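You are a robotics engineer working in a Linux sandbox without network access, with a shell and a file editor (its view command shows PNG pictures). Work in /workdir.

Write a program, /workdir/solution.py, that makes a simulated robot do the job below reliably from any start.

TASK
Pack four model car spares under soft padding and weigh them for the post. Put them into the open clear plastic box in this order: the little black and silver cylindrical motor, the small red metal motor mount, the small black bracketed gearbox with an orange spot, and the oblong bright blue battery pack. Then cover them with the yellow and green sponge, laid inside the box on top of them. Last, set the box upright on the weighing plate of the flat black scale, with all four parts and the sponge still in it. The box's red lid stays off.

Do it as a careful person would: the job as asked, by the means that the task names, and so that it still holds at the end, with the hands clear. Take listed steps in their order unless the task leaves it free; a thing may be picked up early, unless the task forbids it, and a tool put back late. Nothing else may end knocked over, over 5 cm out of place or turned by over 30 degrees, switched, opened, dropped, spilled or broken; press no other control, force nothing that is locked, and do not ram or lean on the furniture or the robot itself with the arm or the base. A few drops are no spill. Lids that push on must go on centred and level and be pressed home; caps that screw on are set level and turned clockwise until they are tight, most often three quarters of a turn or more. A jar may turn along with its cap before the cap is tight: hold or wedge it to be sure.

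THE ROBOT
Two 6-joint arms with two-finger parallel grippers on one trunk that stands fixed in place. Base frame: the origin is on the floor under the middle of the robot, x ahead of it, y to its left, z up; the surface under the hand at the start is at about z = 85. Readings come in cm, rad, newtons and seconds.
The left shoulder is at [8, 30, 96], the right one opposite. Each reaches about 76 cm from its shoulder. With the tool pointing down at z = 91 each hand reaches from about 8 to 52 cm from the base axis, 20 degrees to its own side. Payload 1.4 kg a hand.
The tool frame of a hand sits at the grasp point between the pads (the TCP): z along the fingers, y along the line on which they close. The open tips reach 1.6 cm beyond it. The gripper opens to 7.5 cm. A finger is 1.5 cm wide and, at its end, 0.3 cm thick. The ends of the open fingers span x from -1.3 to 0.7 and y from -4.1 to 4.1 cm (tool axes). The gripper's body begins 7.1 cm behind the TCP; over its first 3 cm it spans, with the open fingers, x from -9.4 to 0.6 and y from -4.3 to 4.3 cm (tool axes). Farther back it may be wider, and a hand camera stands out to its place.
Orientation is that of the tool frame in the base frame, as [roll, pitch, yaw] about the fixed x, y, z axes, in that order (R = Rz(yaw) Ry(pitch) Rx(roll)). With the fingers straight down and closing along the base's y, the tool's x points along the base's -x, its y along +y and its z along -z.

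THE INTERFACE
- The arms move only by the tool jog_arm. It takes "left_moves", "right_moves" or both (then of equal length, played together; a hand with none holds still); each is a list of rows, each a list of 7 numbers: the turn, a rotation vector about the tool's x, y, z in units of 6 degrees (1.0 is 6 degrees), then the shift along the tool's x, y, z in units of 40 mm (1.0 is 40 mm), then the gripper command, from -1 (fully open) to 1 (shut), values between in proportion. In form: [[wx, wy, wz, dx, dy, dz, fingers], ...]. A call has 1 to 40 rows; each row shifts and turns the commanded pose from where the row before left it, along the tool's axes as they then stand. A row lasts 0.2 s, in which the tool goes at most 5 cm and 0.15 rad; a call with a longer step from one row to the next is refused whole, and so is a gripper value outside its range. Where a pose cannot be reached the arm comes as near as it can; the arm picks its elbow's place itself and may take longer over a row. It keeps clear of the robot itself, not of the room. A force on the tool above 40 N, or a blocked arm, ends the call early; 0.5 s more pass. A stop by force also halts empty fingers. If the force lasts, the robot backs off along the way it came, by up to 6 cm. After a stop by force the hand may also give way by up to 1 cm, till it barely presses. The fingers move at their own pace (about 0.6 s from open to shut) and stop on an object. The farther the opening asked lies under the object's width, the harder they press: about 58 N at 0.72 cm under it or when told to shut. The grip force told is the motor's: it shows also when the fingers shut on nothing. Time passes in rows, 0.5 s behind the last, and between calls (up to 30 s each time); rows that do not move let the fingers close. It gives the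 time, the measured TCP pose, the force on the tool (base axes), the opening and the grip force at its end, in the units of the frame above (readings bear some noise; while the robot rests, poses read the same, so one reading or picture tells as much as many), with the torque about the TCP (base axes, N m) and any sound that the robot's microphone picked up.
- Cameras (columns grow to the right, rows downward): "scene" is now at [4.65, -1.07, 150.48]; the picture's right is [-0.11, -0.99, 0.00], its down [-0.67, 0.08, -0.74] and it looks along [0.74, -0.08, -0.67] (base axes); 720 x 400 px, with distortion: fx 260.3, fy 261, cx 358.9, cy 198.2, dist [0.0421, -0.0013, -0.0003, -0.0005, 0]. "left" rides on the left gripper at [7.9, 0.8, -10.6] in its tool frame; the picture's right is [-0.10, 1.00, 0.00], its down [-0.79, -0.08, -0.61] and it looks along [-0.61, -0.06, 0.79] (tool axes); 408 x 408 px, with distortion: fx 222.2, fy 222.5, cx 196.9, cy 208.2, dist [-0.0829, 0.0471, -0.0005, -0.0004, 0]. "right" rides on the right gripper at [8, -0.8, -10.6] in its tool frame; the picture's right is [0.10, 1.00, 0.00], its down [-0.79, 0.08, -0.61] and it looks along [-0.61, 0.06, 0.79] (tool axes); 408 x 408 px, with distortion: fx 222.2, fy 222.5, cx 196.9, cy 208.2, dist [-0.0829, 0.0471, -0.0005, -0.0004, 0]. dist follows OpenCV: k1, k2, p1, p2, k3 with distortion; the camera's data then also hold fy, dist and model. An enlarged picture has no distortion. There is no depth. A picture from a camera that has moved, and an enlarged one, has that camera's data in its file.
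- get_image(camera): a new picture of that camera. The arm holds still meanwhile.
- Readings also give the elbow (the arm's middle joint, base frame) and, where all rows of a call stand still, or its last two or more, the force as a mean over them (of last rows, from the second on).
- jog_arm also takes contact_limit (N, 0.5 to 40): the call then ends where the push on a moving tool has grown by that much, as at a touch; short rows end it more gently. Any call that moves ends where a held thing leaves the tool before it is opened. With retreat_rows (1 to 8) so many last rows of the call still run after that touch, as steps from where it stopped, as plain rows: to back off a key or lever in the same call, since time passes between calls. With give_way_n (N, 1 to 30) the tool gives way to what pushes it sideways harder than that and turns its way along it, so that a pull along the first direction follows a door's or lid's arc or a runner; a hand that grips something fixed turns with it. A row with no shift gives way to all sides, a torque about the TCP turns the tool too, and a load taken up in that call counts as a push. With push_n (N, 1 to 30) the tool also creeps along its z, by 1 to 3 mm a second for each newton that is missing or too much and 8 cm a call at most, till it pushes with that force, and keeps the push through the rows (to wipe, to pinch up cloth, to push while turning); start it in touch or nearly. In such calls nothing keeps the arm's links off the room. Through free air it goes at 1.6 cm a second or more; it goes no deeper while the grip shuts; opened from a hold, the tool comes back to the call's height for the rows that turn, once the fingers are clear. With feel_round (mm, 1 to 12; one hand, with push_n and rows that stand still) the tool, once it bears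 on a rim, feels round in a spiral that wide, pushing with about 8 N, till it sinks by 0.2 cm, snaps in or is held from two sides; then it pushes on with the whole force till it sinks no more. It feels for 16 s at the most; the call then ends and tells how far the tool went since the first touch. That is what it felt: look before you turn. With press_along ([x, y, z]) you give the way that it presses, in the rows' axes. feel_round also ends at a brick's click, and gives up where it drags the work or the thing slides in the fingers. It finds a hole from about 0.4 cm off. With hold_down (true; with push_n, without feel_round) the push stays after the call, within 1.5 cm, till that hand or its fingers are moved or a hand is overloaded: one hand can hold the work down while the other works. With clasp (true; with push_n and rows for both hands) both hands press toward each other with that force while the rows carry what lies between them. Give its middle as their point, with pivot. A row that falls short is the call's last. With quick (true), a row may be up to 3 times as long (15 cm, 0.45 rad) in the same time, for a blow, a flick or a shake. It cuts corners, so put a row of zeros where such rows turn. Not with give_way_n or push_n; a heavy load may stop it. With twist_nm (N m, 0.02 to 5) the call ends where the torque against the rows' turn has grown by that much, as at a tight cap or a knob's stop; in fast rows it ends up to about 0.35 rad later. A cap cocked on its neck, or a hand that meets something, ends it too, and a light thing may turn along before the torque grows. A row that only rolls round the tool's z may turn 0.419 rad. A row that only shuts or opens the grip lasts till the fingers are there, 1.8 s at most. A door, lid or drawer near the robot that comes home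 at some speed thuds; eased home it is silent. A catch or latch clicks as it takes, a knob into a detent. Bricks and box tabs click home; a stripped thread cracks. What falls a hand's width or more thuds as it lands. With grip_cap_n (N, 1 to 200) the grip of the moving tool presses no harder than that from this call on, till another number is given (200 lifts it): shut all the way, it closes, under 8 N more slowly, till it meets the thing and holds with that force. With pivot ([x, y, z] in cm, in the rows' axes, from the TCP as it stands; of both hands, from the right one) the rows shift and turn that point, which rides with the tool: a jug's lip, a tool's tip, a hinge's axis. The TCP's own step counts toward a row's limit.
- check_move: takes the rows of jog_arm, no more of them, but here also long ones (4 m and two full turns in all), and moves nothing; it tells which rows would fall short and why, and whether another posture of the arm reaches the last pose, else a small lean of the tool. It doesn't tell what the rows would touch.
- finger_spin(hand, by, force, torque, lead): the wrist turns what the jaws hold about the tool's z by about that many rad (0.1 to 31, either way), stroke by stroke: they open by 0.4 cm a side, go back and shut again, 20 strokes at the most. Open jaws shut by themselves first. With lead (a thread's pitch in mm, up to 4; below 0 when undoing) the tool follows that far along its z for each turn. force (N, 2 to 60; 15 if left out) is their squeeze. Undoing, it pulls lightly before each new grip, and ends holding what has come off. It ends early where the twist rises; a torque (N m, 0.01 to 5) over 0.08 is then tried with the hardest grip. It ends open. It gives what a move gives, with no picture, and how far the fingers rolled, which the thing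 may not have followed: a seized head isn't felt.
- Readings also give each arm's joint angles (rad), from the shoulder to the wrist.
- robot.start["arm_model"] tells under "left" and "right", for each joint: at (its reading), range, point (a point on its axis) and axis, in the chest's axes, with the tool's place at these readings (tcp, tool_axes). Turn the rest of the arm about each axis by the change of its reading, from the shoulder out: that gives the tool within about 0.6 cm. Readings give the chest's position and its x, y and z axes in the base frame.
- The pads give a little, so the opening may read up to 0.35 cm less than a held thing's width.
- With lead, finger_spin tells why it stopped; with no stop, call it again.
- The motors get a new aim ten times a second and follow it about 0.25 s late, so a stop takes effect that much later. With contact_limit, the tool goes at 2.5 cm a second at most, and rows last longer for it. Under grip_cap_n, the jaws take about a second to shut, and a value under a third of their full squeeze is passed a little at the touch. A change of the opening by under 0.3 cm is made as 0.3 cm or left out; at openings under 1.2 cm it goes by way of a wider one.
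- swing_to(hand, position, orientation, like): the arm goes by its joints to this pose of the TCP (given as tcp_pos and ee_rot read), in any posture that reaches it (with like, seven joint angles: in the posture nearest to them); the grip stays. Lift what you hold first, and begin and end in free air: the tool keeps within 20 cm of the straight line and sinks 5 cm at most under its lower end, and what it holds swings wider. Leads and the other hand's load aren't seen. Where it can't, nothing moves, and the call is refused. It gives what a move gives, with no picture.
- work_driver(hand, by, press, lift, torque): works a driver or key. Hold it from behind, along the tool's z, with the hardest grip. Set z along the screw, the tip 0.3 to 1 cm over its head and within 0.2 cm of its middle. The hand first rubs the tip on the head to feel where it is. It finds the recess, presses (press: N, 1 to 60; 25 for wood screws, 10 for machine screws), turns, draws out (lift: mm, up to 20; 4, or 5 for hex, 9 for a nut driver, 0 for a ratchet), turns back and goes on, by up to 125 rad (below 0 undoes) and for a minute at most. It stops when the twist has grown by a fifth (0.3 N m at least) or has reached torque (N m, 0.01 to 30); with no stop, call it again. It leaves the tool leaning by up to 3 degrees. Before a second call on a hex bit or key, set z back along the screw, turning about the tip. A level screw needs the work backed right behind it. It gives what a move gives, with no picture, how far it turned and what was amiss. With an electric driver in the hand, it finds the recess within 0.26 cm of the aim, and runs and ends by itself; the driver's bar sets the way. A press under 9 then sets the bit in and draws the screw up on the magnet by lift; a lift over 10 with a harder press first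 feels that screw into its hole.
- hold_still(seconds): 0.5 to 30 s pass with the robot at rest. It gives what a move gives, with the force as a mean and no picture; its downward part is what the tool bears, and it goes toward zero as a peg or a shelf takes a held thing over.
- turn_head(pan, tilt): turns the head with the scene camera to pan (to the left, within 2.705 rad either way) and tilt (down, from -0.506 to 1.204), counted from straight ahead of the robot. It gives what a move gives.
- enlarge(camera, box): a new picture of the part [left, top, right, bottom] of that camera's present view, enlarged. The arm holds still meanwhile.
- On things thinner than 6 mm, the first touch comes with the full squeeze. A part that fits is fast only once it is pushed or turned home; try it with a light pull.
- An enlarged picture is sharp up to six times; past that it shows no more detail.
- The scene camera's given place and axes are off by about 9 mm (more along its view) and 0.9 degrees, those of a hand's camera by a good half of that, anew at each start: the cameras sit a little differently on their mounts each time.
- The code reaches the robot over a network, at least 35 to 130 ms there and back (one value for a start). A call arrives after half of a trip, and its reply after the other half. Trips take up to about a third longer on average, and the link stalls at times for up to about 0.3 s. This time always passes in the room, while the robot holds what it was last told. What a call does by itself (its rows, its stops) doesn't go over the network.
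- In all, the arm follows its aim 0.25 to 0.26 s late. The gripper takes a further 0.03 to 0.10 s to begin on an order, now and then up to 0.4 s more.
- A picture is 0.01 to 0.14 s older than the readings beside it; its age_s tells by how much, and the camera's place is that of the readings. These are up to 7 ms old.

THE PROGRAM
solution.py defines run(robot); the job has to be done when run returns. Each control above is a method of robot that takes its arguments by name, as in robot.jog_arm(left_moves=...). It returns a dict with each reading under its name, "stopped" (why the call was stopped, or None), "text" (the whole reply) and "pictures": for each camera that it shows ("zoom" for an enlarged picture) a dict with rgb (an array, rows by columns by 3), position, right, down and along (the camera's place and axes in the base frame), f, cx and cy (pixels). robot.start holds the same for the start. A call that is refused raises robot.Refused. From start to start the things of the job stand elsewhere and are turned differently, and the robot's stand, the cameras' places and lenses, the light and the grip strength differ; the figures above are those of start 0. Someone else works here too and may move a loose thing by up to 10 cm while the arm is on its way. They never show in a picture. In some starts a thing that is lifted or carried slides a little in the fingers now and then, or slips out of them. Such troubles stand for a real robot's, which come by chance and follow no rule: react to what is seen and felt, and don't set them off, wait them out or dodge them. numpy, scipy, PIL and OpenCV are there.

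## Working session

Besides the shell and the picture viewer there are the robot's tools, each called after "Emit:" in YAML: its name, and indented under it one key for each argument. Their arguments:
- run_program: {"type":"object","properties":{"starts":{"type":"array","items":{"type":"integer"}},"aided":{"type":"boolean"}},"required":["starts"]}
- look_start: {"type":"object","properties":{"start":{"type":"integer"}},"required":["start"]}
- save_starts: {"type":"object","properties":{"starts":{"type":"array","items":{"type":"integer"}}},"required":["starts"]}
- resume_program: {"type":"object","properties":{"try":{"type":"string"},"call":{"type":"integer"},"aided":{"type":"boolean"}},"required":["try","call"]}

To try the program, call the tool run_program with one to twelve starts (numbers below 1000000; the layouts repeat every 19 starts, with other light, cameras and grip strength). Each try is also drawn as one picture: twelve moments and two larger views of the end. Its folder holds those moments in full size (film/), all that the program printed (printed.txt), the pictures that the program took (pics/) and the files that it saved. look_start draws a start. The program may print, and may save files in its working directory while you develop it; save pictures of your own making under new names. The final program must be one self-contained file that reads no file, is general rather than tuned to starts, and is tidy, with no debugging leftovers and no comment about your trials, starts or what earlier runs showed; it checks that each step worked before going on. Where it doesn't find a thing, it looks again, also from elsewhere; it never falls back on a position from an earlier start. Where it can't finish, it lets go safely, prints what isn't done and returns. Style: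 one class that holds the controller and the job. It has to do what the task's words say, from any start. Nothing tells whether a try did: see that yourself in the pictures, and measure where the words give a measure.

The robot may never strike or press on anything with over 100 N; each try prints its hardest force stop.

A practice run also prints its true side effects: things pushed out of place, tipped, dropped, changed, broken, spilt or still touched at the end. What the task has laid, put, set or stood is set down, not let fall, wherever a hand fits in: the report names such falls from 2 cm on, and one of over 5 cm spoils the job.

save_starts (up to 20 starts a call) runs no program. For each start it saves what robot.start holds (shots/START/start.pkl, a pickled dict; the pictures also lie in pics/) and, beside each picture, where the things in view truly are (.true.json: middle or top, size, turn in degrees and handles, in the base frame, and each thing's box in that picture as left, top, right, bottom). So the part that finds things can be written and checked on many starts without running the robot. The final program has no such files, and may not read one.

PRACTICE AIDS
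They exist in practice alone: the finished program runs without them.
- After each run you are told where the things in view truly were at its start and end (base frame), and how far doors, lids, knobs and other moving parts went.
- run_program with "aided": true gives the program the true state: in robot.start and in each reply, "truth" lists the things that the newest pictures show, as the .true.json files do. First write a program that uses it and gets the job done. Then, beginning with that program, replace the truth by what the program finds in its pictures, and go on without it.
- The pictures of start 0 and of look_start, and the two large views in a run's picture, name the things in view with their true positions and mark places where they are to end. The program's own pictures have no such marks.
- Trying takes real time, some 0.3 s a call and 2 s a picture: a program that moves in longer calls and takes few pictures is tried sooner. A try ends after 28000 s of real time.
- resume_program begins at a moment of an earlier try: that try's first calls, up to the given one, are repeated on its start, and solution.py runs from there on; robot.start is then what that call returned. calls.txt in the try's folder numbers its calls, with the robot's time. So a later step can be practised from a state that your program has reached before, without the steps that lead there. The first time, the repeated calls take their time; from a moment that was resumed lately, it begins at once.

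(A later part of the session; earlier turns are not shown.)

```bash
cd /workdir/dev; cat p2_find.py
```

```text
# ---------------------------------------------------------------------------- finding the things

def paint(view, pieces):
    """The pixels of the view that these convex pieces cover."""
    mask = np.zeros(view.seen.shape, np.uint8)
    for piece in pieces:
        corners = np.clip(project(view, piece), -2000, 2000) * 16
        cv2.fillConvexPoly(mask, cv2.convexHull(corners.astype(np.int32)), 1, shift=4)
    return mask > 0


def silhouette(view, name, thing):
    return paint(view, [to_world(thing, piece) for piece in SHAPES[name].pieces])


def read_colours(view, table=None):
    """Adds masks of the colours that the things have to a view from above.

    The table is the convex outline of its top; without it, it is taken from the view."""
    red, yellow = hues(view.logs)
    bare = grown(bare_table(view), -1)
    if table is None:
        _, labels, stats, _ = cv2.connectedComponentsWithStats(grown(bare, -0.4 * view.per_cm).astype(np.uint8))
        top = grown(labels == 1 + stats[1:, cv2.CC_STAT_AREA].argmax(), 0.4 * view.per_cm)
        table = np.insert(cv2.convexHull(view.grid[top][:, :2].astype(np.float32))[:, 0], 2, TABLE, axis=1)
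    small = [cv2.resize(a.astype(np.float32), None, fx=0.25, fy=0.25, interpolation=cv2.INTER_AREA)
             for a in (red * bare, view.logs[..., 0] * bare, bare)]
    weight = blur(small[2], 0.6 * view.per_cm) + 0.02
    usual_red, usual_light = (
        cv2.resize((blur(a, 0.6 * view.per_cm) + 0.02 * a.sum() / (small[2].sum() + 1)) / weight, red.shape[::-1])
        for a in small[:2])
    known = paint(view, [table]) & (view.seen > 0)
    blue = known & (yellow < -0.35) & (red < 0)
    sponge = known & ((yellow > 0.2) & (red < 0) | (yellow > 0.5) & (red < 1.25 * yellow))
    grey = known & (red < 0.55 * usual_red) & ~blue & ~sponge
    vivid = known & (red > usual_red + 0.45) & (yellow < 0.3)
    dark = known & (view.logs[..., 0] < usual_light - 0.75) & ~blue & ~sponge
    return changed(view, table=table, known=known, blue=blue, sponge=sponge, green=sponge & (red < 0), grey=grey,
                   vivid=vivid, metal=grey | dark, light=view.logs[..., 1] - usual_light)


def best_stencil(view, evidence, stencil, near, span, yaws):
    """The place and turn, within span of near, at which a stencil drawn at near fits the evidence best."""
    span, best = int(span * view.per_cm), Record(at=near, yaw=0.0, score=-1.0)
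    padded = np.pad(evidence.astype(np.float32), span)
    for yaw in yaws:
        weights = stencil(Record(at=near, yaw=yaw)).astype(np.float32)
        left, top, width, height = cv2.boundingRect((weights != 0).astype(np.uint8))
        if width:
            score = cv2.matchTemplate(padded[top:top + height + 2 * span, left:left + width + 2 * span],
                                      weights[top:top + height, left:left + width], cv2.TM_CCORR)
            _, value, _, place = cv2.minMaxLoc(score)
            if value > best.score:
                shift = np.subtract(place, span) / view.per_cm
                best = Record(at=near + np.r_[shift, 0], yaw=wrap(yaw), score=value)
    return best


def contrast_stencil(inside, outside):
    return (inside / max(inside.sum(), 1) - outside / max(outside.sum(), 1)) / 2


def fit_stencil(view, evidence, visible, stencil, near, span, yaws, least_share):
    """Searches coarsely, then finely. A score of 1 is a perfect fit of as much as is visible."""
    best = best_stencil(view, evidence * visible, stencil, near, span, yaws)
    finer = (yaws[1] - yaws[0]) * np.linspace(-1, 1, 9) if len(yaws) > 1 else 0
    best = best_stencil(view, evidence * visible, stencil, best.at, 0.7, np.atleast_1d(best.yaw + finer))
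    return changed(best, score=best.score / max((np.abs(stencil(best)) * visible).sum(), least_share))


def fit_solid(view, name, mask, visible, near, span, yaws):
    """Fits a thing's silhouette to a mask."""
    def stencil(pose):
        inside = silhouette(view, name, pose)
        return contrast_stencil(inside, grown(inside, (0.4 if name in PARTS else 1.0) * view.per_cm) & ~inside)
    return fit_stencil(view, 2.0 * mask - 1, visible, stencil, near, span, yaws, 0.6)


def within_rim(view, box, inset):
    """The pixels that lie within the box's rim by at least this much."""
    length, width, height = SHAPES["box"].size
    ring = outline(length / 2 - inset, width / 2 - inset, RIM_CORNER - inset)
    return paint(view, [to_world(box, np.insert(ring, 2, height - 0.1, axis=1))])


def fit_box(views, near, span, yaws):
    """Fits the box by its rim, which is a milky ring."""
    view = stitch(views, near[:2] - span - 11, near[:2] + span + 11, 8 if span > 3 else 14,
                  near[2] + SHAPES["box"].size[2] - 0.1)
    fine, wide = (blur(view.logs[..., 1:].min(-1), sigma * view.per_cm, view.seen) for sigma in (0.08, 0.5))

    def stencil(pose):
        rings = [within_rim(view, pose, inset) for inset in (-0.55, -0.15, 0.05, RIM_WIDTH, 0.65, 0.95)]
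        return contrast_stencil(rings[2] & ~rings[3], rings[0] & ~rings[1] | rings[4] & ~rings[5])
    return fit_stencil(view, np.clip((fine - wide) / 0.04, -1, 1), view.seen, stencil, near, span, yaws, 0.25)


def blobs(view, mask, least, most):
    """The mask's connected pieces with an area (cm2) in this range, largest first."""
    closed = grown(grown(mask, 0.2 * view.per_cm), -0.2 * view.per_cm)
    _, labels, stats, _ = cv2.connectedComponentsWithStats(closed.astype(np.uint8))
    areas = stats[:, cv2.CC_STAT_AREA] / view.per_cm ** 2
    return [labels == k for k in np.argsort(-areas) if k and least < areas[k] < most]


def foot(view, mask, height):
    """The place on the table of a thing of this height that shows as this mask."""
    middle = cast(view.eye, view.grid[mask].mean(0) - view.eye, TABLE + height / 2)
    return np.r_[middle[:2], TABLE]


def on_table(thing):
    return thing.at[2] < TABLE + 1


def within_reach(point):
    return np.hypot(point[0] - 8, abs(point[1]) - 30) < 78


def covered(view, things, margin=0.3):
    """The pixels that these things cover."""
    pieces = [to_world(thing, piece) for name, thing in things.items() if name in SHAPES
              for piece in SHAPES[name].pieces]
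    return grown(paint(view, pieces), margin * view.per_cm)


def shaded(view, things):
    """The pixels that the sponge and the scale cover, with the shadows at their feet."""
    blocks = [to_world(things[name], prism(*np.divide(SHAPES[name].size, (2, 2, 1)), 1.0))
              for name in ("sponge", "scale") if name in things]
    return grown(paint(view, blocks), 0.9 * view.per_cm)


def find_scale(view, visible, old):
    """The scale, with its x axis toward the display, or None."""
    def display(fit):
        window = paint(view, [to_world(fit, np.insert(outline(0.9, 2.6, 0.1) + [DISPLAY_OFFSET, 0], 2, 1.8, axis=1))])
        return (contrast_stencil(window, grown(window, 0.8 * view.per_cm) & ~window) * view.light).sum()
    if old:
        fit = fit_solid(view, "scale", view.grey, visible, old.at, 1.5, old.yaw + rad([-3, 0, 3]))
        if fit.score > 0.75:
            return fit
    places = [foot(view, blob, 1.8) for blob in blobs(view, grown(view.grey & visible, -1.2 * view.per_cm), 30, 600)]
    fits = [fit_solid(view, "scale", view.grey, visible, at, 8, rad(np.arange(0, 180, 6))) for at in places]
    fits = [changed(fit, yaw=fit.yaw + flip) for fit in fits for flip in (0, np.pi) if fit.score > 0.6]
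    return max((fit for fit in fits if within_reach(fit.at)), key=lambda fit: fit.score + display(fit), default=None)


def find_sponge(view, visible):
    """The sponge, or None. With no green showing, it has to fit its outline all the better."""
    fits = []
    for blob in blobs(view, view.sponge & visible, 25, 125):
        fit = fit_solid(view, "sponge", view.sponge, visible, foot(view, blob, 3.2), 4, rad(np.arange(0, 180, 6)))
        fits.append(changed(fit, score=fit.score - 0.15 * ((blob & view.green).sum() < 0.05 * blob.sum())))
    return max((fit for fit in fits if fit.score > 0.6 and within_reach(fit.at)), key=lambda fit: fit.score, default=None)


def spot_parts(view, visible):
    """Rough places of small things that lie alone on the table, each with the parts that it may be."""
    spots = []
    for names, mask, least, most in ((["battery"], view.blue, 0.8, 18), (["mount"], view.vivid, 0.8, 7),
                                     (["motor", "gearbox"], view.metal, 1.2, 13)):
        mask = mask & visible
        if "motor" in names:  # close the gaps, and drop the thin strips along edges
            for step in (0.5, -0.75, 0.25):
                mask = grown(mask, step * view.per_cm)
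        for blob in blobs(view, mask, least, most):
            hull = paint(view, [view.grid[blob]])
            at = foot(view, hull, 1.1)
            around = grown(hull, 1.4 * view.per_cm) & ~grown(hull, 0.7 * view.per_cm) & visible
            alone = (around & bare_table(view)).sum() > 0.4 * around.sum()
            thick = "motor" not in names or grown(hull, -0.5 * view.per_cm).any()
            label = any("battery" in spot.names and np.linalg.norm(spot.at - at) < 2.2 for spot in spots)
            if alone and thick and within_reach(at) and not label:
                spots.append(Record(at=at, names=names))
                visible = visible & ~grown(hull, 0.7 * view.per_cm if "battery" in names else 2)
    return spots


def fit_small(views, table, things, name, near, yaws):
    """Fits a part or the sponge in a close view. Its shine is the share of it that is not dark."""
    reach = SHAPES[name].size[0] + 4
    view = read_colours(stitch(views, near[:2] - reach, near[:2] + reach, 20 if name in PARTS else 10), table)
    masks = {"mount": view.vivid, "sponge": view.sponge, "battery": view.grey | view.blue}
    mask = masks.get(name, view.metal | view.vivid)
    others = {key: things[key] for key in ("box", "scale", "sponge") if key in things and key != name}
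    visible = view.known & (~covered(view, others, 0.15) | mask & ~view.metal)
    fit = fit_solid(view, name, mask, visible, near, 1.8, yaws)
    body = silhouette(view, name, fit) & view.grey & visible
    return changed(fit, shine=(view.light[body] > -0.15).sum() / max(body.sum(), 1))


def find_packed(views, box, name, others):
    """A part on the box's floor, in the box's frame, or None. The other things are not taken for it."""
    view = stitch(views, box.at[:2] - 11, box.at[:2] + 11, 16)
    free = paint(view, [to_world(box, prism(6.6, 3.0, 1.8, 1.8))]) & (view.seen > 0) & ~covered(view, others, 0.15)
    colours, direct = np.dstack([view.logs[..., 0], *hues(view.logs)]), within_rim(view, box, RIM_WIDTH)
    contrast = (colours - np.median(colours[direct], axis=0)) * np.where(direct[..., None], 1.0, [1.0, 2.0, 2.0])
    dark, red, blue = contrast[..., 0] < -0.38, contrast[..., 1] > 0.25, contrast[..., 2] < -0.2
    if name == "battery":
        mask = paint(view, [view.grid[blob] for blob in blobs(view, blue & free, 1.0, 18)])
    else:
        mask = grown(grown(free & (red if name == "mount" else dark & ~blue), 3), -3)
    fit = fit_solid(view, name, mask, view.seen, box.at + BOX_FLOOR * UP, 7, rad(np.arange(0, 360, 15)))
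    return inside_box(box, fit) if fit.score > 0.3 else None


def find_cover(views, box, top):
    """The sponge in or on the box with its top at this height, in the box's frame, or None."""
    view = stitch(views, box.at[:2] - 14, box.at[:2] + 14, 10, box.at[2] + top)
    red, yellow = hues(view.logs)
    mask = (red < 0.04) & (yellow > 0.1) | (yellow > 0.4) & (red < 0.8 * yellow)
    near = box.at + (top - SHAPES["sponge"].size[2]) * UP
    visible = within_rim(view, box, 0.7) | ~covered(view, {"box": box}) | mask
    fit = fit_solid(view, "sponge", mask, visible, near, 7, box.yaw + rad(np.arange(-88, 90, 8)))
    return inside_box(box, fit) if fit.score > 0.4 else None


def lies_flat(cover):
    """Whether the sponge, seen at this pose in the box's frame, fits between the walls."""
    return cover.score > 0.5 and abs(cover.at[0]) < 3.3 and abs(cover.at[1]) < 1.3 and abs(wrap(cover.yaw)) < rad(20)


def clutter_map(view, visible):
    """How far each place on the table is from the things that have no part in the job, and from the edge."""
    other = grown(visible & ~bare_table(view), -0.3 * view.per_cm)
    other = np.any([np.zeros_like(other)] + blobs(view, other, 14, np.inf), 0)
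    top = view.known & paint(view, [view.table + TABLE_THICKNESS * UP])  # without the faces under its edges
    gaps, within, beyond = (cv2.distanceTransform(free.astype(np.uint8), cv2.DIST_L2, 5) / view.per_cm
                            for free in (~other, top, ~top))
    return Record(gaps=gaps - 0.3, margins=within - beyond, origin=view.grid[0, 0, :2], per_cm=view.per_cm)
```

```bash
cd /workdir/dev; cat p3_plan.py
```

```text
# --------------------------------------------------------------------------------------- the arms

SHOULDER = np.array([6.0, 30.0, 96.0])  # on the left arm's upright axis
SHOULDER_OUT, UPPER_ARM, FOREARM, WRIST_LINK, ELBOW_KINK = 2.0, 26.4, 25.22, 7.4, 0.24
WRIST_TO_TCP, FINGERTIP, CAMERA = np.array([[4.4, 0, 16.63], [0.05, 0, 1.4], [8.0, 0, -10.6]])
PITCH_LIMIT, ROLL_LIMIT, LEAST_BEND, MOST_BEND = 1.536, 2.06, 0.3, 2.8
BODY = np.array([[x, y, z] for x in (-9.4, -4.5, 0.6) for y in (-4.8, 0, 4.8) for z in (-7.1, -10.0)]
                + [[8.6 + 1.9 * np.cos(a), y, -11.4 + 1.9 * np.sin(a)] for a in rad([-30, 10, 50, 90]) for y in (-2, 2)]
                + [[x, y, z] for x in (1.2, 7.6) for y in (-3, 3) for z in (-15, -19)])


def tool_axes(poses):
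    return Rotation.from_euler("ZYX", poses[..., 3:] * [1, -1, 1]).as_matrix() * [-1, 1, -1]


def tool_pose(position, axes):
    return np.r_[position, Rotation.from_matrix(axes * [-1, 1, -1]).as_euler("ZYX") * [1, -1, 1]]


def tool_points(poses, points):
    """Points of the tool's frame in the base frame, for each pose."""
    return points @ np.swapaxes(tool_axes(poses), -1, -2) + poses[..., None, :3]


def wrist(hand, position, axes):
    """The wrist's place from the shoulder, its pitch from straight down, and its three joints' axes."""
    place, fingers = position - axes @ WRIST_TO_TCP - hand.shoulder, axes[..., 2]
    out = place * [1, 1, 0] / np.linalg.norm(place[..., :2], axis=-1, keepdims=True)
    pitch = np.arctan2((fingers * out).sum(-1), -fingers[..., 2])
    swing = out * np.cos(pitch)[..., None] + UP * np.sin(pitch)[..., None]
    return place, pitch, np.stack([np.cross(UP, out), swing, fingers], -1)


def skew(hand, position, axes):
    """The turn from the tool's axes as read to its true axes."""
    return turn(wrist(hand, position, axes)[2] @ hand.twist)


def as_read(hand, poses):
    """The position and axes that the arm reads when its tool truly has these poses."""
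    position, true_axes = poses[..., :3] - hand.shift, tool_axes(poses)
    axes = true_axes
    for _ in range(3):
        axes = np.swapaxes(skew(hand, position, axes), -1, -2) @ true_axes
    return position, axes


def joint_room(hand, poses):
    """How far the joints stay from their limits at these poses; below zero they are out of reach."""
    position, axes = as_read(hand, poses)
    place, pitch, joints = wrist(hand, position, axes)
    out = np.linalg.norm(place[..., :2], axis=-1) - SHOULDER_OUT - WRIST_LINK * np.sin(pitch)
    up = place[..., 2] + WRIST_LINK * np.cos(pitch)
    bend = np.arccos(np.clip((out ** 2 + up ** 2 - UPPER_ARM ** 2 - FOREARM ** 2) / (2 * UPPER_ARM * FOREARM), -1, 1))
    lift = np.arctan2(out, up) - np.arctan2(FOREARM * np.sin(bend), UPPER_ARM + FOREARM * np.cos(bend))
    roll = np.arccos(np.clip(-(axes[..., 0] * joints[..., 1]).sum(-1), -1, 1))
    return np.min([(bend - LEAST_BEND) / 3, MOST_BEND - bend, ROLL_LIMIT - roll,
                   PITCH_LIMIT - np.abs(np.pi - pitch - lift - bend - ELBOW_KINK)], axis=0)


def bearing(hand, point):
    return np.arctan2(point[..., 1] - hand.shoulder[1], point[..., 0] - hand.shoulder[0])


def route(hand, start, goal, fractions):
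    """Poses on the way from start to goal, swinging round the arm's upright axis."""
    a, b = (np.r_[bearing(hand, p), np.linalg.norm((p[:3] - hand.shoulder)[:2]), p[2],
                  wrap(p[3] - bearing(hand, p)), p[4:]] for p in (start, goal))
    swing, out, z, heading, tilt, lean = (a + np.outer(fractions, b - a)).T
    return np.c_[hand.shoulder[:2] + out[:, None] * np.c_[np.cos(swing), np.sin(swing)], z, heading + swing, tilt, lean]


def backed(poses, rise):
    """The poses drawn back by this height, between straight up and along the fingers."""
    fingers = tool_axes(poses)[..., 2]
    back = UP - 0.6 * fingers * [1, 1, 0]
    return np.concatenate([poses[..., :3] + rise * back, poses[..., 3:]], -1)


def shrugged(hand, pose, rise):
    """The pose after the shoulder alone has raised the tool by this much."""
    arm = pose[:3] - hand.shoulder
    spin = turn(np.cross(arm, UP) * rise / (arm[:2] ** 2).sum())
    return tool_pose(hand.shoulder + spin @ arm, spin @ tool_axes(pose))


def carried(poses, old, new):
    """Tool poses that keep their place on a thing as it goes from its old pose to a new one."""
    return np.concatenate([to_world(new, to_local(old, poses[..., :3])), poses[..., 3:] + [new.yaw - old.yaw, 0, 0]], -1)


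# -------------------------------------------------------------------------------------- planning

SLOTS = {"motor": (-3.4, 0.5), "mount": (-0.2, 2.1), "gearbox": (-0.1, -0.8), "battery": (3.5, 0.2)}
HALF_SLOT = {"motor": (1.0, 1.7), "mount": (1.0, 1.1), "gearbox": (1.4, 1.3), "battery": (1.4, 1.9)}
PICK_RISE = {"sponge": 7.8, "box": 4.0, **dict.fromkeys(PARTS, 7.8)}
PLACE_RISE = {"sponge": 5.5, "box": 1.8, **dict.fromkeys(PARTS, 7.4)}
NO_LOAD = np.zeros((0, 3))
SPONGE_BITE, SPONGE_LEVEL, WALL_BITE, SLACK = 1.6, 2.9, 2.4, 0.6
LIFT_RISE, DRAG_RISE, TRAVEL_Z, CLUTTER_HEIGHT, SLIP_MARGIN = 4.0, 3.5, 97.5, 10.0, 9.0
TIGHT_COST, WORST_COST = {"motor": 2.0, "mount": 3.8, "gearbox": 3.8, "battery": 5.0, "sponge": 5.5}, 14.0


def combinations(*choices):
    return (values.ravel() for values in np.meshgrid(*choices, indexing="ij"))


def beside(local, length, width, corner):
    """The signed distance of points from a rounded rectangle about the origin."""
    excess = np.abs(local[..., :2]) - [length / 2 - corner, width / 2 - corner]
    return np.linalg.norm(np.maximum(excess, 0), axis=-1) + np.minimum(excess.max(-1), 0) - corner


def look_up(clutter, layer, points):
    cells = np.moveaxis((points[..., 1::-1] - clutter.origin[::-1]) * clutter.per_cm, -1, 0)
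    return map_coordinates(getattr(clutter, layer), cells, order=0, mode="nearest")


def distance(name, thing, points):
    """How far points are from a thing; the box counts as its walls."""
    if name == "clutter":
        aside, above = look_up(thing, "gaps", points), points[..., 2] - TABLE - CLUTTER_HEIGHT
    else:
        local, (length, width, height) = to_local(thing, points), SHAPES[name].size
        aside, above = beside(local, length, width, RIM_CORNER if name == "box" else 0.3), local[..., 2] - height
        if name == "box":
            depth = np.clip(-above, 0, height)
            aside = np.abs(aside + WALL_THICKNESS / 2 + WALL_SLOPE * depth) - WALL_THICKNESS / 2 * (1 - depth / height)
    return np.hypot(np.maximum(aside, 0), np.maximum(above, 0)) + np.minimum(np.maximum(aside, above), 0)


def crowding(poses, opening, load, things, caution):
    """A cost for how near the hand and its load come to the table and the things at these poses."""
    fingers = finger_edges(opening, np.linspace(1.6, -6.5, 16)).reshape(-1, 3)
    points = tool_points(poses, np.vstack([BODY, fingers, load]))
    cost = np.maximum(1 - (points[:, :len(BODY), 2].min(1) - TABLE) / 1.2, 0) ** 2 * 3
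    for name, thing in things.items():
        if name == "clutter" or np.linalg.norm(thing.at - poses[:, :3], axis=1).min() < 30:
            wanted, weight = {"box": (0.7, 1), "scale": (0.8, 1), "clutter": (1.2, 1)}.get(name, (0.5, 0.45))
            cost += weight * np.maximum(1 - distance(name, thing, points).min(1) / wanted / caution, 0) ** 2
    return 4 * cost


def cheapest(hand, poses, costs, opening, load, things, rise, start=None):
    """The best of these poses to go down to, or to slide to from a start, counting reach and room; or None."""
    room = np.minimum(joint_room(hand, poses), joint_room(hand, backed(poses, rise)))
    costs = np.where(room > 0.02, costs + 10 * np.maximum(0.1 - room, 0), np.inf)
    order, best = np.argsort(costs), Record(cost=WORST_COST, pose=None)
    for first in range(0, len(order), 200):
        batch = order[first:first + 200]
        batch = batch[costs[batch] < best.cost]
        if not len(batch):
            break
        if start is None:
            ways = [crowding(backed(poses[batch], part * rise), opening, load, things, 1) for part in (0, 0.6)]
        else:
            ways = [2 * crowding(start + part * (poses[batch] - start), opening, load, things, 2.5)
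                    for part in np.linspace(0.2, 1, 5)]
        totals = costs[batch] + np.max(ways, axis=0)
        if totals.min() < best.cost:
            best = Record(cost=totals.min(), pose=poses[batch[totals.argmin()]])
    return None if best.pose is None else best


def poses_at(spots, angles, anchor, lowest):
    """Poses with these angles that put a tool point over the spots, and the lowest of some others level with them."""
    axes = tool_axes(np.c_[spots, angles])
    return np.c_[spots[:, :2] - (axes @ anchor)[:, :2], spots[:, 2] - (axes[:, 2] @ lowest.T).min(1), angles]


def fingertips(opening):
    return finger_edges(opening, np.array([1.0, 1.6])).reshape(-1, 3)


def grasps(name, thing, tilt):
    """Ways to take hold of a thing at this tilt, as sets of poses with their costs, width and opening."""
    origin = Record(at=np.zeros(3), yaw=0.0)
    if name == "box":
        length, width, height = SHAPES[name].size
        walls = [(side, length / 2, 0) for side in (0, 180)] + list(product((90, 270), [width / 2], (0, -2.5, 2.5, -5, 5)))
        for (side, out, along), flip in product(walls, (-90, 90)):
            spot = np.array([[out - WALL_THICKNESS / 2 - WALL_SLOPE, along, height - WALL_BITE]])
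            axes = turn([0, WALL_SLOPE, 0]) @ tool_axes(np.array([0, 0, 0, rad(flip), tilt, 0]))
            anchor = FINGERTIP - [0.3, 0, 1.0]
            pose = poses_at(spot, tool_pose(UP, axes)[None, 3:], anchor, fingertips(0))
            yield Record(poses=carried(pose, origin, changed(thing, yaw=thing.yaw + rad(side))),
                         costs=np.array([0.15 * along ** 2]), width=WALL_THICKNESS, opening=2.4)
        return
    sponge = name == "sponge"
    for (direction, width, cost), along in product(SHAPES[name].grips, (0, -1.5, 1.5) if sponge else (0,)):
        flip, askew, lean = combinations((0, 180), (0,) if sponge else (0, -12, 12, -24, 24), (0, -6, 6))
        opening = min(width + 2.2, FULL_OPENING)
        level = SHAPES[name].size[2] - SPONGE_BITE - 0.04 * np.abs(lean) if sponge else np.full(len(lean), 0.15)
        spots = np.c_[np.full(len(lean), along), 0 * lean, level]
        angles = np.c_[rad(direction + 90 + flip + askew), np.full(len(flip), tilt), rad(lean)]
        yield Record(poses=carried(poses_at(spots, angles, FINGERTIP, fingertips(opening)), origin, thing),
                     costs=cost + 0.5 * abs(along) + (askew / 15) ** 2 + np.abs(lean) / 3, width=width, opening=opening)


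def load_of(name, thing, pose, width):
    """What the hand holds after it has gripped the thing at this pose."""
    if name == "box":
        rings = SHAPES[name].pieces[0].reshape(2, -1, 3)
        ends, starts = rings[:, 4::5], np.roll(rings[:, ::5], -1, axis=1)
        points = np.vstack([rings[:, 2::5], *np.linspace(ends, starts, 7)]).reshape(-1, 3)
    else:
        points = np.array(list(product(np.linspace(-0.5, 0.5, 5), (-0.5, 0, 0.5), (0, 1)))) * SHAPES[name].size
    corners = (to_world(thing, points) - pose[:3]) @ tool_axes(pose)
    if name != "box":
        corners[:, 1] -= corners[:, 1].mean()
    return Record(name=name, corners=corners, width=width, yaw=thing.yaw - pose[3], slant=pose[4:], source=pose)


def release_opening(load):
    return 2.0 if load.name == "box" else load.width + (0.2 if load.name == "sponge" else SLACK)


def slot(name, packed):
    """The free place in the box that is nearest to the part's own, and that the sponge can cover with the others."""
    spots = np.c_[tuple(combinations(np.arange(-3.9, 4, 0.1), np.arange(-1.2, 3.3 - HALF_SLOT[name][1], 0.1)))]
    costs = np.linalg.norm(spots - SLOTS[name], axis=1)
    for key, part in packed.items():
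        apart = np.abs(spots - part.at[:2])
        overlap = (np.add(HALF_SLOT[name], HALF_SLOT[key]) - apart).min(1)
        costs += 8 * np.maximum(overlap, 0) + 4 * np.maximum(apart[:, 0] - 7.0, 0)
    return spots[costs.argmin()]


def set_down(hand, load, things, packed):
    """The best pose for setting the load down where it belongs, or None. Packed parts are in the box's frame."""
    name, base = load.name, things["scale" if load.name == "box" else "box"]
    others = {key: thing for key, thing in things.items() if key != name}
    if name == "box":
        u, v, yaw, tilt, lean = combinations(*[np.arange(-1.5, 1.6, 0.5)] * 2, np.arange(0, 360, 10), (0,), (0,))
        spots = np.c_[u + PLATE_OFFSET, v, np.full(len(u), SHAPES["scale"].size[2])]
        costs = u ** 2 + v ** 2 + np.abs(wrap(base.yaw + rad(yaw) - things["box"].yaw)) + 0.5 * np.abs(np.sin(2 * rad(yaw)))
        del others["scale"]
    elif name == "sponge":
        ends = np.array([to_world(part, piece)[:, 0] for key, part in packed.items()
                         for piece in [prism(SHAPES[key].size[0] / 2, SHAPES[key].size[1] / 2, 0)]])
        u, yaw, tilt, lean = combinations((0, -0.5, 0.5), (0, 180), (0, -5, 5, -10, 10), (0, -5, 5))
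        spots = np.c_[u + np.clip((ends.min() + ends.max()) / 2, -2, 2), 0 * u, np.full(len(u), SPONGE_LEVEL)]
        costs = 2 * np.abs(u) + (tilt / 7) ** 2 + (lean / 5) ** 2
    else:
        u, v, yaw, tilt, lean = combinations(*[np.arange(-1.6, 1.7, 0.4)] * 2, np.arange(0, 360, 10),
                                             (0, -8, 8, -16, 16, -24), (0, -6, 6, -12, 12))
        spots = np.c_[u, v, 0 * u] + [*slot(name, packed), BOX_FLOOR + 0.15]
        costs = u ** 2 + v ** 2 + (tilt / 22) ** 2 + (lean / 15) ** 2
        yaw = yaw + np.degrees(load.yaw)
    angles = np.c_[base.yaw + rad(yaw) - load.yaw, load.slant + rad(np.c_[tilt, lean])]
    ahead = np.abs(wrap(angles[:, 0] - bearing(hand, base.at))) < ROLL_LIMIT
    opening = release_opening(load)
    poses = poses_at(to_world(base, spots[ahead]), angles[ahead], load.corners.mean(0),
                     np.vstack([load.corners, fingertips(opening)]))
    if name in PARTS:  # beside the other parts, with its whole underside; on top of them only as a last resort
        neighbours = {key: placed(base, part) for key, part in packed.items()}
        beneath = np.vstack([load.corners, 2 * load.corners[::2] - load.corners[1::2]])
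        best = cheapest(hand, poses, costs[ahead], opening, beneath, {**others, **neighbours}, PLACE_RISE[name])
        if best:
            return best
        costs += 10
    return cheapest(hand, poses, costs[ahead], opening, load.corners, others, PLACE_RISE[name])


def overhang(things, points, margin):
    """A cost for how far each set of points comes within this margin of the table's edge."""
    return np.maximum(margin - look_up(things["clutter"], "margins", points).min(-1), 0) ** 2


def lift_off(hand, load, things):
    """The pose to lift a load to: low, and so far from the table's edge that it stays on the table if it slips."""
    if load.name != "box":
        x, y = combinations(*[np.arange(-8, 8.1, 1.0)] * 2)
        poses = load.source + np.c_[x, y, np.full(len(x), LIFT_RISE), np.zeros((len(x), 3))]
        costs = np.hypot(x, y) / 4 + overhang(things, poses[:, None, :3], SLIP_MARGIN) / 8
        others = {key: thing for key, thing in things.items() if key != load.name}
        best = cheapest(hand, poses, costs, load.width, load.corners, others, 0, backed(load.source, 1.0))
        if best:
            return best.pose
    return backed(load.source, PICK_RISE[load.name])


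def set_nearer(yaw, hand, load, things, packed):
    """The best pose for standing the box on the table at about this yaw, well within reach; or None."""
    x, y, spin = combinations(np.arange(34, 58, 1.5), np.arange(-18, 19, 1.5), rad([0, -10, 10]))
    spots, others = np.c_[x, y, np.full(len(x), TABLE)], {key: things[key] for key in things if key != "box"}
    angles = np.c_[yaw + spin - load.yaw, np.tile(load.slant, (len(x), 1))]
    poses = poses_at(spots, angles, load.corners.mean(0), load.corners)
    costs = np.hypot(x - 40, y) / 3 + np.abs(spin) + 2 * overhang(things, tool_points(poses, load.corners), 2.0)
    for part in set(PARTS) & set(things):
        local = Rotation.from_rotvec(np.outer(yaw + spin, -UP)).apply(things[part].at - spots)
        costs += np.maximum(4.5 - beside(local, *SHAPES["box"].size[:2], RIM_CORNER), 0) ** 2
    return cheapest(hand, poses, costs, release_opening(load), load.corners, others, PICK_RISE["box"])


def grasp_options(hands, name, things, packed):
    """The good ways of gripping a thing where it lies, best first."""
    others = {key: thing for key, thing in things.items() if key != name}
    if "sponge" in packed:
        others["sponge"] = placed(things["box"], packed["sponge"])
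    options = []
    for hand, tilt in product(hands, rad(np.arange(-30, 61, 5))):
        for grasp in grasps(name, things[name], tilt):
            pick = cheapest(hand, grasp.poses, grasp.costs + 3 * (tilt - rad(25)) ** 2, grasp.opening, NO_LOAD,
                            others, PICK_RISE[name])
            if pick:
                options.append(changed(pick, hand=hand, width=grasp.width, opening=grasp.opening))
    return sorted(options, key=lambda option: option.cost)


def plan_transfer(hands, name, things, packed, destination=set_down):
    """The best hand and grasp for taking a thing to its place, or None."""
    best, tried = None, 0
    for option in grasp_options(hands, name, things, packed):
        if best and (option.cost > best.cost or name in PARTS and tried > 5):
            break
        place = destination(option.hand, load_of(name, things[name], option.pose, option.width), things, packed)
        tried += 1
        if place and (best is None or option.cost + place.cost < best.cost):
            best = changed(option, cost=option.cost + place.cost, place=place)
    return best


def plan_fetch(hands, things, packed, plan_next):
    """How to stand the box elsewhere so that the plan for the next step turns out best, or None.

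    The effort is shared among the parts that are still to be packed."""
    box, plans, shares = things["box"], [], max(len(PARTS) - len(packed), 1)
    for spin in rad([0, -30, 30, -60, 60, -90, 90]):
        destination = partial(set_nearer, box.yaw + spin)
        plan = plan_transfer(hands, "box", things, packed, destination)
        if plan:
            grip, release = (Record(at=pose[:3], yaw=pose[3]) for pose in (plan.pose, plan.place.pose))
            moved = placed(release, inside_box(grip, box))
            following = plan_next({**things, "box": moved})
            if following:
                cost = following.cost + 1 + (plan.cost / 3 + abs(spin)) / shares
                plans.append(changed(plan, cost=cost, destination=destination, box=moved))
    return min(plans, key=lambda plan: plan.cost, default=None)


def shortfall(hand, name, thing, shifts):
    """By how much the thing, moved by each of these shifts, still lies too far off for an easy grip."""
    toward = bearing(hand, thing.at)
    grips = [pose for grasp in grasps(name, thing, rad(35)) for pose in grasp.poses[grasp.costs < 0.1]]
    room = [np.max([joint_room(hand, grip + shifts + step) for grip in grips], 0)
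            for step in np.outer(np.arange(0, 18, 1.5), [-np.cos(toward), -np.sin(toward), 0, 0, 0, 0])]
    return 1.5 * (np.cumsum(np.array(room) > 0.05, 0) == 0).sum(0)


def press_angles(toward, rolls):
    """Angles of a hand that points down and away from its shoulder, with their costs."""
    swing, pitch, roll = combinations(rad(np.arange(-40, 41, 10)), rad(np.arange(15, 66, 2.5)), rad(rolls))
    axes = tool_axes(np.c_[np.zeros((len(roll), 3)), toward + swing, pitch, 0 * roll]) @ turn(np.outer(roll, UP))
    return np.array([tool_pose(UP, each)[3:] for each in axes]), swing ** 2 + pitch + np.abs(roll) / 3


def plan_drag(hands, name, things):
    """How to press the fingertips on a thing and slide it toward where it can be gripped, or None.

    Two fingertips side by side can turn the thing too; the shut and rolled hand reaches farther.
    A thing rolls over if it is pressed nearer to its leading edge than it is high."""
    thing, (length, width, height) = things[name], SHAPES[name].size
    others = {key: other for key, other in things.items() if key != name}
    hand = min(hands, key=lambda hand: np.linalg.norm(thing.at - hand.shoulder))
    shifts = np.c_[tuple(combinations(*[np.arange(-13.5, 14, 1.5)] * 2, *[[0]] * 4))]
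    shifts = shifts[np.linalg.norm(shifts, axis=1) > 2]
    lengths = np.linalg.norm(shifts, axis=1)
    pulls, plans = height * shifts[:, :3] / lengths[:, None], []
    for opening, rolls, spins in [(0.3, [-90, -60, 0, 60, 90], [0])] + [(2.8, [0], np.arange(-60, 61, 15))] * (name == "sponge"):
        angles, awkward = press_angles(bearing(hand, thing.at), rolls)
        goals = [changed(thing, yaw=thing.yaw + spin) for spin in rad(spins)]
        usual = np.concatenate([lengths / 8 + abs(goal.yaw - thing.yaw) + shortfall(hand, name, goal, shifts) / 2
                                for goal in goals])
        for u, v in product(np.linspace(-0.3, 0.3, 5), np.linspace(-0.25, 0.25, 5)):
            spot = np.array([u * length, v * width, height - 0.3])
            poses = poses_at(np.tile(to_world(thing, spot), (len(angles), 1)), angles, FINGERTIP, fingertips(opening))
            start = cheapest(hand, poses, awkward + (3 * u) ** 2, opening, NO_LOAD, others, DRAG_RISE)
            if start:
                load = load_of(name, thing, start.pose, width).corners
                ends = np.vstack([carried(start.pose, thing, goal) + shifts for goal in goals])
                leads = np.array([beside(spot + pulls @ turn(goal.yaw * UP), length, width, 0.3) for goal in goals])
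                rolling = np.maximum(np.maximum(leads, leads[len(goals) // 2]).ravel() + height / 4, 0) ** 2
                end = cheapest(hand, ends, usual + 8 * rolling + 2 * overhang(things, tool_points(ends, load), 1.8),
                               opening, load, others, DRAG_RISE, start.pose)
                if end:
                    plans.append(changed(start, cost=start.cost + end.cost, hand=hand, opening=opening, end=end.pose))
    return min(plans, key=lambda plan: plan.cost, default=None)


def sight_angles(points):
    """How far ahead of the tool's axis and how far aside the hand's camera sees points of the tool's frame."""
    x, y, z = np.moveaxis(points - CAMERA, -1, 0)
    return np.arctan2(-x, z), np.abs(np.arctan2(y, np.hypot(x, z)))


def hidden(hand, poses, points, things):
    """For each pose, the share of these points that the hand's camera would miss or see only through the box."""
    ahead, aside = sight_angles((points - poses[:, None, :3]) @ tool_axes(poses))
    missed = (ahead < rad(2)) | (ahead > rad(55)) | (aside > rad(33))
    if hand.load:
        load_ahead, load_aside = sight_angles(hand.load.corners)
        missed |= (ahead > load_ahead.min() - rad(4)) & (aside < load_aside.max() + rad(2))
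    middle = points.mean(0)
    if "box" in things and beside(to_local(things["box"], middle), *SHAPES["box"].size[:2], RIM_CORNER) > -1:
        rays = middle + np.linspace(0.1, 0.7, 25)[:, None] * (tool_points(poses, CAMERA[None]) - middle)
        missed |= distance("box", things["box"], rays).min(1, keepdims=True) < 0.8
    return missed.mean(1)


def viewpoint(hand, points, things, near=None):
    """The best pose for looking at these points and at the table round them; the near one, if that will do."""
    middle = points.mean(0)
    heading, tilt, ahead, aside = combinations(rad(np.arange(-100, 101, 10)), rad([0, 10, 20, 30, 35]),
                                               rad([5, 15, 25, 35]), (0, -4, 4, -8, 8))
    poses = np.c_[np.tile([*middle[:2], TRAVEL_Z + 1], (len(tilt), 1)), heading + bearing(hand, middle), tilt, 0 * tilt]
    camera = tool_points(poses, CAMERA[None])[:, 0] - middle
    offsets = np.c_[camera[:, 2] * np.tan(tilt + ahead), aside, 0 * tilt]
    poses[:, :2] -= (camera + Rotation.from_rotvec(np.outer(poses[:, 3], UP)).apply(offsets))[:, :2]
    costs = 3 * (tilt + ahead - rad(35)) ** 2 + np.abs(ahead - rad(20)) + np.abs(aside) / 20
    if near is not None:
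        costs = np.r_[costs + 1.2 + np.abs(wrap(poses[:, 3] - near[3])), 12 * max(near[4] - rad(35), 0)]
        poses = np.vstack([poses, near])
    costs += 5 * hidden(hand, poses, points, things) + 100 * (joint_room(hand, poses) < 0.015)
    if hand.load:
        costs += overhang(things, poses[:, None, :3], SLIP_MARGIN - 3) / 10
    return Record(cost=costs.min(), pose=poses[costs.argmin()], hand=hand)
```

```bash
cd /workdir/dev; cat p9_dev.py; cat lg.sh showpics.py ed.py; ls ../runs | tail -15
```

```text
# ======== development logging (not part of the final program)
import pickle, time, traceback
np.set_printoptions(suppress=True, precision=2, linewidth=200)
_LOG = open('dev.log', 'w'); _PICS = []; _P = [None]; _TRUTH = {}
_NAMES = {'motor': 'brushless motor', 'mount': 'motor mount', 'gearbox': 'small bracketed gearbox', 'battery': 'small battery pack', 'sponge': 'sponge', 'box': 'food box', 'scale': 'scale'}
def _log(*a):
    print('%6.1f' % _P[0].state.get('time', 0), *a, file=_LOG, flush=True)
def _fmt(x):
    if isinstance(x, Record):
        if hasattr(x, 'at'): return '(%.2f,%.2f,%.1f y%.0f s%.2f%s)' % (*x.at, np.degrees(x.yaw), getattr(x, 'score', 0), ' sh%.2f' % x.shine if hasattr(x, 'shine') else '')
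        if hasattr(x, 'side'): return x.name
        if hasattr(x, 'pose'): return '<cost %.1f %s %s>' % (x.cost, _fmt(x.pose), _fmt(getattr(x, 'hand', '')))
        if hasattr(x, 'rays'): return '<n%d rot %s shift %s>' % (len(x.rays), np.degrees(x.nudge[:3]), x.nudge[3:])
        if hasattr(x, 'logs'): return 'view'
        return 'rec'
    if isinstance(x, np.ndarray) and x.shape == (6,): return '[%.2f %.2f %.2f | %.0f %.0f %.0f]' % (*x[:3], *np.degrees(x[3:]))
    if isinstance(x, np.ndarray) and x.size > 8: return 'arr'
    if isinstance(x, dict): return ' '.join(f'{k}:{_fmt(v)}' for k, v in x.items() if k != 'clutter')
    if isinstance(x, (list, tuple)): return '[' + ','.join(_fmt(v) for v in x) + ']'
    if isinstance(x, float): return '%.2f' % x
    return str(x)
def _wrap_fn(name, args=()):
    f = globals().get(name)
    if f is None: return
    def g(*a, **k):
        t = time.process_time(); r = f(*a, **k)
        _log('   ', name, *[_fmt(a[i]) for i in args], '->', _fmt(r), '%.1fs' % (time.process_time() - t)); return r
    globals()[name] = g
for _n, _a in (('register', ()), ('fit_box', (2,)), ('fit_small', (3,)), ('find_packed', (2,)), ('find_cover', ()), ('plan_fetch', ()), ('lift_off', ()), ('camera_shift', ()), ('find_scale', ()), ('find_sponge', ()), ('viewpoint', ()), ('plan_drag', (1,))): _wrap_fn(_n, _a)
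_mv = make_view
def make_view(p):
    v = _mv(p); v.picture = p; return v
def _keep(tag, v):
    p = _P[0]
    _PICS.append(dict(tag=tag, time=p.state.get('time'), picture=v.picture, eye=v.eye, axes=v.axes, seen=np.packbits(v.seen > 0), table=p.table,
                      things={k: t for k, t in p.things.items() if k != 'clutter'}, packed=dict(p.packed), truth=dict(_TRUTH), step=getattr(p, '_step', None)))
    _log('    pic', len(_PICS) - 1, tag)
def _wrap(name, before=False, after=None):
    f = getattr(Packer, name, None)
    if f is None: return
    def g(self, *a, **k):
        _P[0] = self
        if name == 'transfer': self._step = a[0]
        if before: _log(name.upper(), *[_fmt(x) for x in a])
        r = f(self, *a, **k)
        if after: after(self, r, *a, **k)
        elif before: _log(name, '->', _fmt(r))
        return r
    setattr(Packer, name, g)
def _after_move(self, r, hand, goal, *a, **k):
    p = self.pose(hand); e = p - goal; e[3:] = wrap(e[3:])
    _log('  move', hand.name[0], _fmt(goal), 'err', e[:3], np.degrees(e[3:]).round(1), 'w%.2f' % self.width(hand), 'F', np.round(self.state[hand.name + '_wrist_force']), self.state['stopped'] or '',
         *[l for l in self.state['text'].split('\n') if 'reach' in l or 'ound' in l or 'heard' in l])
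def _after_call(self, r, *a, **k):
    for t in r.get('truth') or []: _TRUTH[t['name']] = t
def _truth():
    return ' '.join('%s(%.2f,%.2f,%.2f y%.0f)' % (k[:3], *_TRUTH[n]['centre'], _TRUTH[n].get('yaw', 0)) for k, n in _NAMES.items() if n in _TRUTH and 'centre' in _TRUTH[n])
for _n in ('transfer', 'pick', 'put', 'park', 'descend', 'draw_nearer', 'search', 'is_placed', 'let_go', 'put_aside', 'fetch_box', 'release', 'aim_at_box', 'aim_at_scale', 'inspect'): _wrap(_n, True)
_wrap('move', after=_after_move)
_pt = plan_transfer
def plan_transfer(*a, **k):
    r = _pt(*a, **k)
    if a[2] is _P[0].things and len(a) < 5: _log('    plan_transfer', a[1], '->', _fmt(r))
    return r
_lg = Packer.let_go
def _let_go(self):
    _log(traceback.format_exc()[-900:]); _lg(self)
Packer.let_go = _let_go
_wrap('set_fingers', after=lambda s, r, h, o, **k: _log('  fingers', o, k, '-> w%.2f' % s.width(h), 'grip', s.state[h.name + '_gripper_force'], 'pose', _fmt(s.pose(h)), 'F', np.round(s.state[h.name + '_wrist_force']), s.state['stopped'] or ''))
_wrap('zoom', after=lambda s, r, p, h: _keep('zoom%d' % h, r))
_wrap('look', after=lambda s, r, h: (_keep('look' + h.name[0] + ('H' if h.load else ''), r), _log('    bias', h.shift, np.degrees(h.twist), _truth())))
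_wrap('refit', after=lambda s, r, v, n: _log('    refit', n, 'OK' if r else 'MOVED'))
_wrap('survey', after=lambda s, r, *a: _log('  survey', _fmt(s.things), '\n        truth', _truth()))
_wrap('set_up', after=lambda s, r: _log('head', np.degrees(s.head_fix[:3]), s.head_fix[3:], [(h.lens, h.shift, np.degrees(h.twist)) for h in s.hands]))
class _Spy:
    def __init__(s, r): s._r = r
    def __getattr__(s, n):
        f = getattr(s._r, n)
        if n in ('get_image', 'enlarge'):
            def g(**k):
                r = f(**k)
                for t in r.get('truth') or []: _TRUTH[t['name']] = t
                return r
            return g
        return f
def run(robot):
    p = Packer(_Spy(robot)); _P[0] = p
    try: p.run()
    except Exception: _log(traceback.format_exc()); print(traceback.format_exc()[-600:])
    finally: pickle.dump(_PICS, open('pics.pkl', 'wb')); _log('END cpu %.0f' % time.process_time())
#!/bin/bash
# usage: lg.sh run from to [m]  (m: with moves)
f=$(ls /workdir/runs/$1*/dev.log | head -1)
awk -v a=$2 -v b=$3 '{t=$1+0; if ($1 ~ /^[0-9.]+$/) k=(t>=a && t<=b); if (k) print}' $f | grep -vE "park ->|PARK|transfer ->|descend -> True|DESCEND|release ->|^ *truth" | { if [ -z "$4" ]; then grep -vE " move [lr] .*\] *$"; else cat; fi; } | sed -E 's/ [0-9.]+s$//; s/(bias \[[^]]*\] \[[^]]*\]).*/\1/; s/,85\.0 / /g; s/ +/ /g' | cut -c1-${W:-170}
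import pickle,sys,glob,numpy as np,cv2
from viz import mont
def load(run): return pickle.load(open(glob.glob(f'/workdir/runs/{run}*/pics.pkl')[0],'rb'))
if __name__=='__main__':
    P=load(sys.argv[1]); sel=sys.argv[2]; cols=int(sys.argv[3]); sc=float(sys.argv[4])
    idx=[int(a) for a in sel.split(',')] if sel[0].isdigit() else [i for i,p in enumerate(P) if p['tag'].startswith(sel)]
    mont([P[i]['picture']['rgb'] for i in idx],cols,sys.argv[5] if len(sys.argv)>5 else '/tmp/a.png',sc,[f"{i} {P[i]['tag']} {P[i]['step']}" for i in idx])
def sub(fn,*pairs):
    s=open('/workdir/dev/'+fn).read()
    for a,b in zip(pairs[::2],pairs[1::2]):
        assert s.count(a)==1,(s.count(a),a)
        s=s.replace(a,b)
    open('/workdir/dev/'+fn,'w').write(s)
def between(fn,a,b,new):
    s=open('/workdir/dev/'+fn).read(); assert s.count(a)==1,(s.count(a),a); i=s.index(a); j=s.index(b,i+1) if b else len(s)
    open('/workdir/dev/'+fn,'w').write(s[:i]+new+s[j:])
022_start200
022_start201
022_start204
022_start206
022_start207
023_start192
023_start194
023_start198
023_start205
023_start208
023_start219
023_start223
023_start238
023_start242
023_start261
```

```bash
cd /workdir/dev; W=200 ./lg.sh 023_start223 285 430 | grep -vE "register|viewpoint|fingers" | head -120
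```

```text
 305.5 pic 27 lookl
 305.5 bias [ 0.18 -0.39 0.1 ] [-2.1 2.16 1.23]
 305.5 fit_small gearbox -> (46.83,8.45 y140 s0.72 sh0.00)
 305.5 refit gearbox OK
 305.5 inspect -> (46.83,8.45 y140 s0.78 sh0.05)
 313.7 lift_off -> [46.18 9.00 90.55 | -40 35 0]
 315.9 pick -> True
 315.9 PUT left
 315.9 AIM_AT_BOX left
 324.9 pic 28 looklH
 324.9 bias [ 0.03 -0.19 -0.13] [-2.53 2.45 1.39]
 324.9 fit_box 2.50 -> (53.84,-0.14 y-43 s0.17)
 324.9 refit box MOVED
 330.4 pic 29 zoom100
 330.4 fit_box 1.50 -> (51.98,-3.00 y-43 s0.51)
 330.4 fit_box 32 -> (52.12,-3.00 y-42 s0.45)
 330.4 fit_box 1.00 -> (51.98,-3.00 y-43 s0.51)
 337.3 pic 30 looklH
 337.3 bias [ 0.03 -0.19 -0.13] [-2.53 2.45 1.39]
 337.3 fit_box 2.50 -> (52.05,-3.00 y-43 s0.50)
 337.3 refit box OK
 337.3 aim_at_box -> [50.55 -3.27 87.29 | 307 35 -6]
 342.7 RELEASE left [50.55 -3.27 87.29 | 307 35 -6]
 349.7 put -> (-0.09,-1.58,0.6 y170 s0.00)
 357.8 pic 31 zoom100
 357.8 fit_box 1.50 -> (51.91,-3.14 y-44 s0.47)
 357.8 fit_box 32 -> (48.00,-5.00 y-45 s0.47)
 357.8 fit_box 1.00 -> (48.00,-4.93 y-44 s0.47)
 357.8 find_scale -> (67.12,4.02 y45 s0.77)
 357.8 find_sponge -> (76.29,-24.36 y70 s0.91)
 357.8 pic 32 zoom25
 357.8 fit_small gearbox -> (52.42,3.65 y62 s0.43 sh0.98)
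 357.8 survey box:(48.00,-4.93 y-44 s0.47) scale:(67.12,4.02 y45 s0.77) sponge:(76.29,-24.36 y70 s0.91) battery:(47.91,15.99 y12 s0.94 sh0.26) gearbox:(52.42,3.65 y62 s0.43 sh0.98) 
 357.8 IS_PLACED gearbox (-0.09,-1.58,0.6 y170 s0.00)
 357.8 pic 33 zoom36
 357.8 find_packed gearbox -> None
 357.8 find_packed motor -> None
 357.8 find_packed mount -> (-6.31,1.16,0.4 y22 s0.59)
 357.8 is_placed -> False
 357.8 plan_transfer gearbox -> <cost 4.5 [51.68 4.26 86.63 | 320 45 0] left>
 357.8 PICK gearbox <cost 4.5 [51.68 4.26 86.63 | 320 45 0] left>
 357.8 INSPECT left gearbox [49.13 6.36 94.43 | 320 45 0]
 374.8 pic 34 lookl
 374.8 bias [ 0.24 -0.37 -0.2 ] [-2.2 2.25 1.29]
 374.8 fit_small gearbox -> (49.92,2.25 y62 s0.37 sh0.80)
 374.8 refit gearbox MOVED
 374.8 inspect -> None
 374.8 pick -> False
 381.2 pic 35 zoom100
 381.2 fit_box 1.50 -> (48.00,-4.93 y-44 s0.46)
 381.2 fit_box 32 -> (48.00,-5.00 y-45 s0.47)
 381.2 fit_box 1.00 -> (48.00,-4.93 y-44 s0.46)
 381.2 find_scale -> (67.25,4.02 y44 s0.77)
 381.2 find_sponge -> (76.04,-24.36 y68 s0.91)
 381.2 pic 36 zoom25
 381.2 fit_small gearbox -> (52.39,3.65 y62 s0.43 sh0.98)
 381.2 survey box:(48.00,-4.93 y-44 s0.46) scale:(67.25,4.02 y44 s0.77) sponge:(76.04,-24.36 y68 s0.91) battery:(47.91,15.99 y12 s0.94 sh0.26) gearbox:(52.39,3.65 y62 s0.43 sh0.98) 
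 381.2 IS_PLACED gearbox None
 381.2 is_placed -> False
 381.2 plan_transfer gearbox -> <cost 4.4 [51.66 4.25 86.63 | 320 45 0] left>
 381.2 PICK gearbox <cost 4.4 [51.66 4.25 86.63 | 320 45 0] left>
 381.2 INSPECT left gearbox [49.10 6.36 94.43 | 320 45 0]
 398.3 pic 37 lookl
 398.3 bias [ 0.08 -0.42 -0.35] [-2.17 2.23 1.04]
 398.3 fit_small gearbox -> (49.89,1.15 y62 s0.30 sh0.07)
 398.3 refit gearbox MOVED
 398.3 inspect -> (52.39,3.65 y62 s0.43 sh0.98)
 400.6 pic 38 lookl
 400.6 bias [ 0.02 -0.32 -0.02] [-2.22 2.32 1.1 ]
 411.1 descend -> False
 417.3 pick -> False
 424.0 pic 39 zoom100
 424.0 fit_box 1.50 -> (46.21,-3.21 y-46 s0.39)
 424.0 fit_box 32 -> (50.00,-1.25 y-48 s0.45)
 424.0 fit_box 1.00 -> (49.93,-1.18 y-50 s0.53)
 424.0 find_scale -> (67.25,4.02 y44 s0.95)
 424.0 find_sponge -> (76.04,-24.36 y68 s0.91)
 424.0 survey box:(49.93,-1.18 y-50 s0.53) scale:(67.25,4.02 y44 s0.95) sponge:(76.04,-24.36 y68 s0.91) battery:(47.91,15.99 y12 s0.94 sh0.26) 
 424.0 IS_PLACED gearbox None
 424.0 pic 40 zoom36
 424.0 find_packed gearbox -> None
 424.0 find_packed motor -> None
 424.0 find_packed mount -> (0.13,2.10,0.4 y-85 s0.83)
 424.0 is_placed -> False
 424.0 SEARCH gearbox
 424.0 pic 41 zoom100
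 424.0 survey box:(49.93,-1.18 y-50 s0.53) scale:(67.25,4.02 y44 s0.95) sponge:(76.04,-24.36 y68 s0.91) battery:(47.91,15.99 y12 s0.94 sh0.26) 
```

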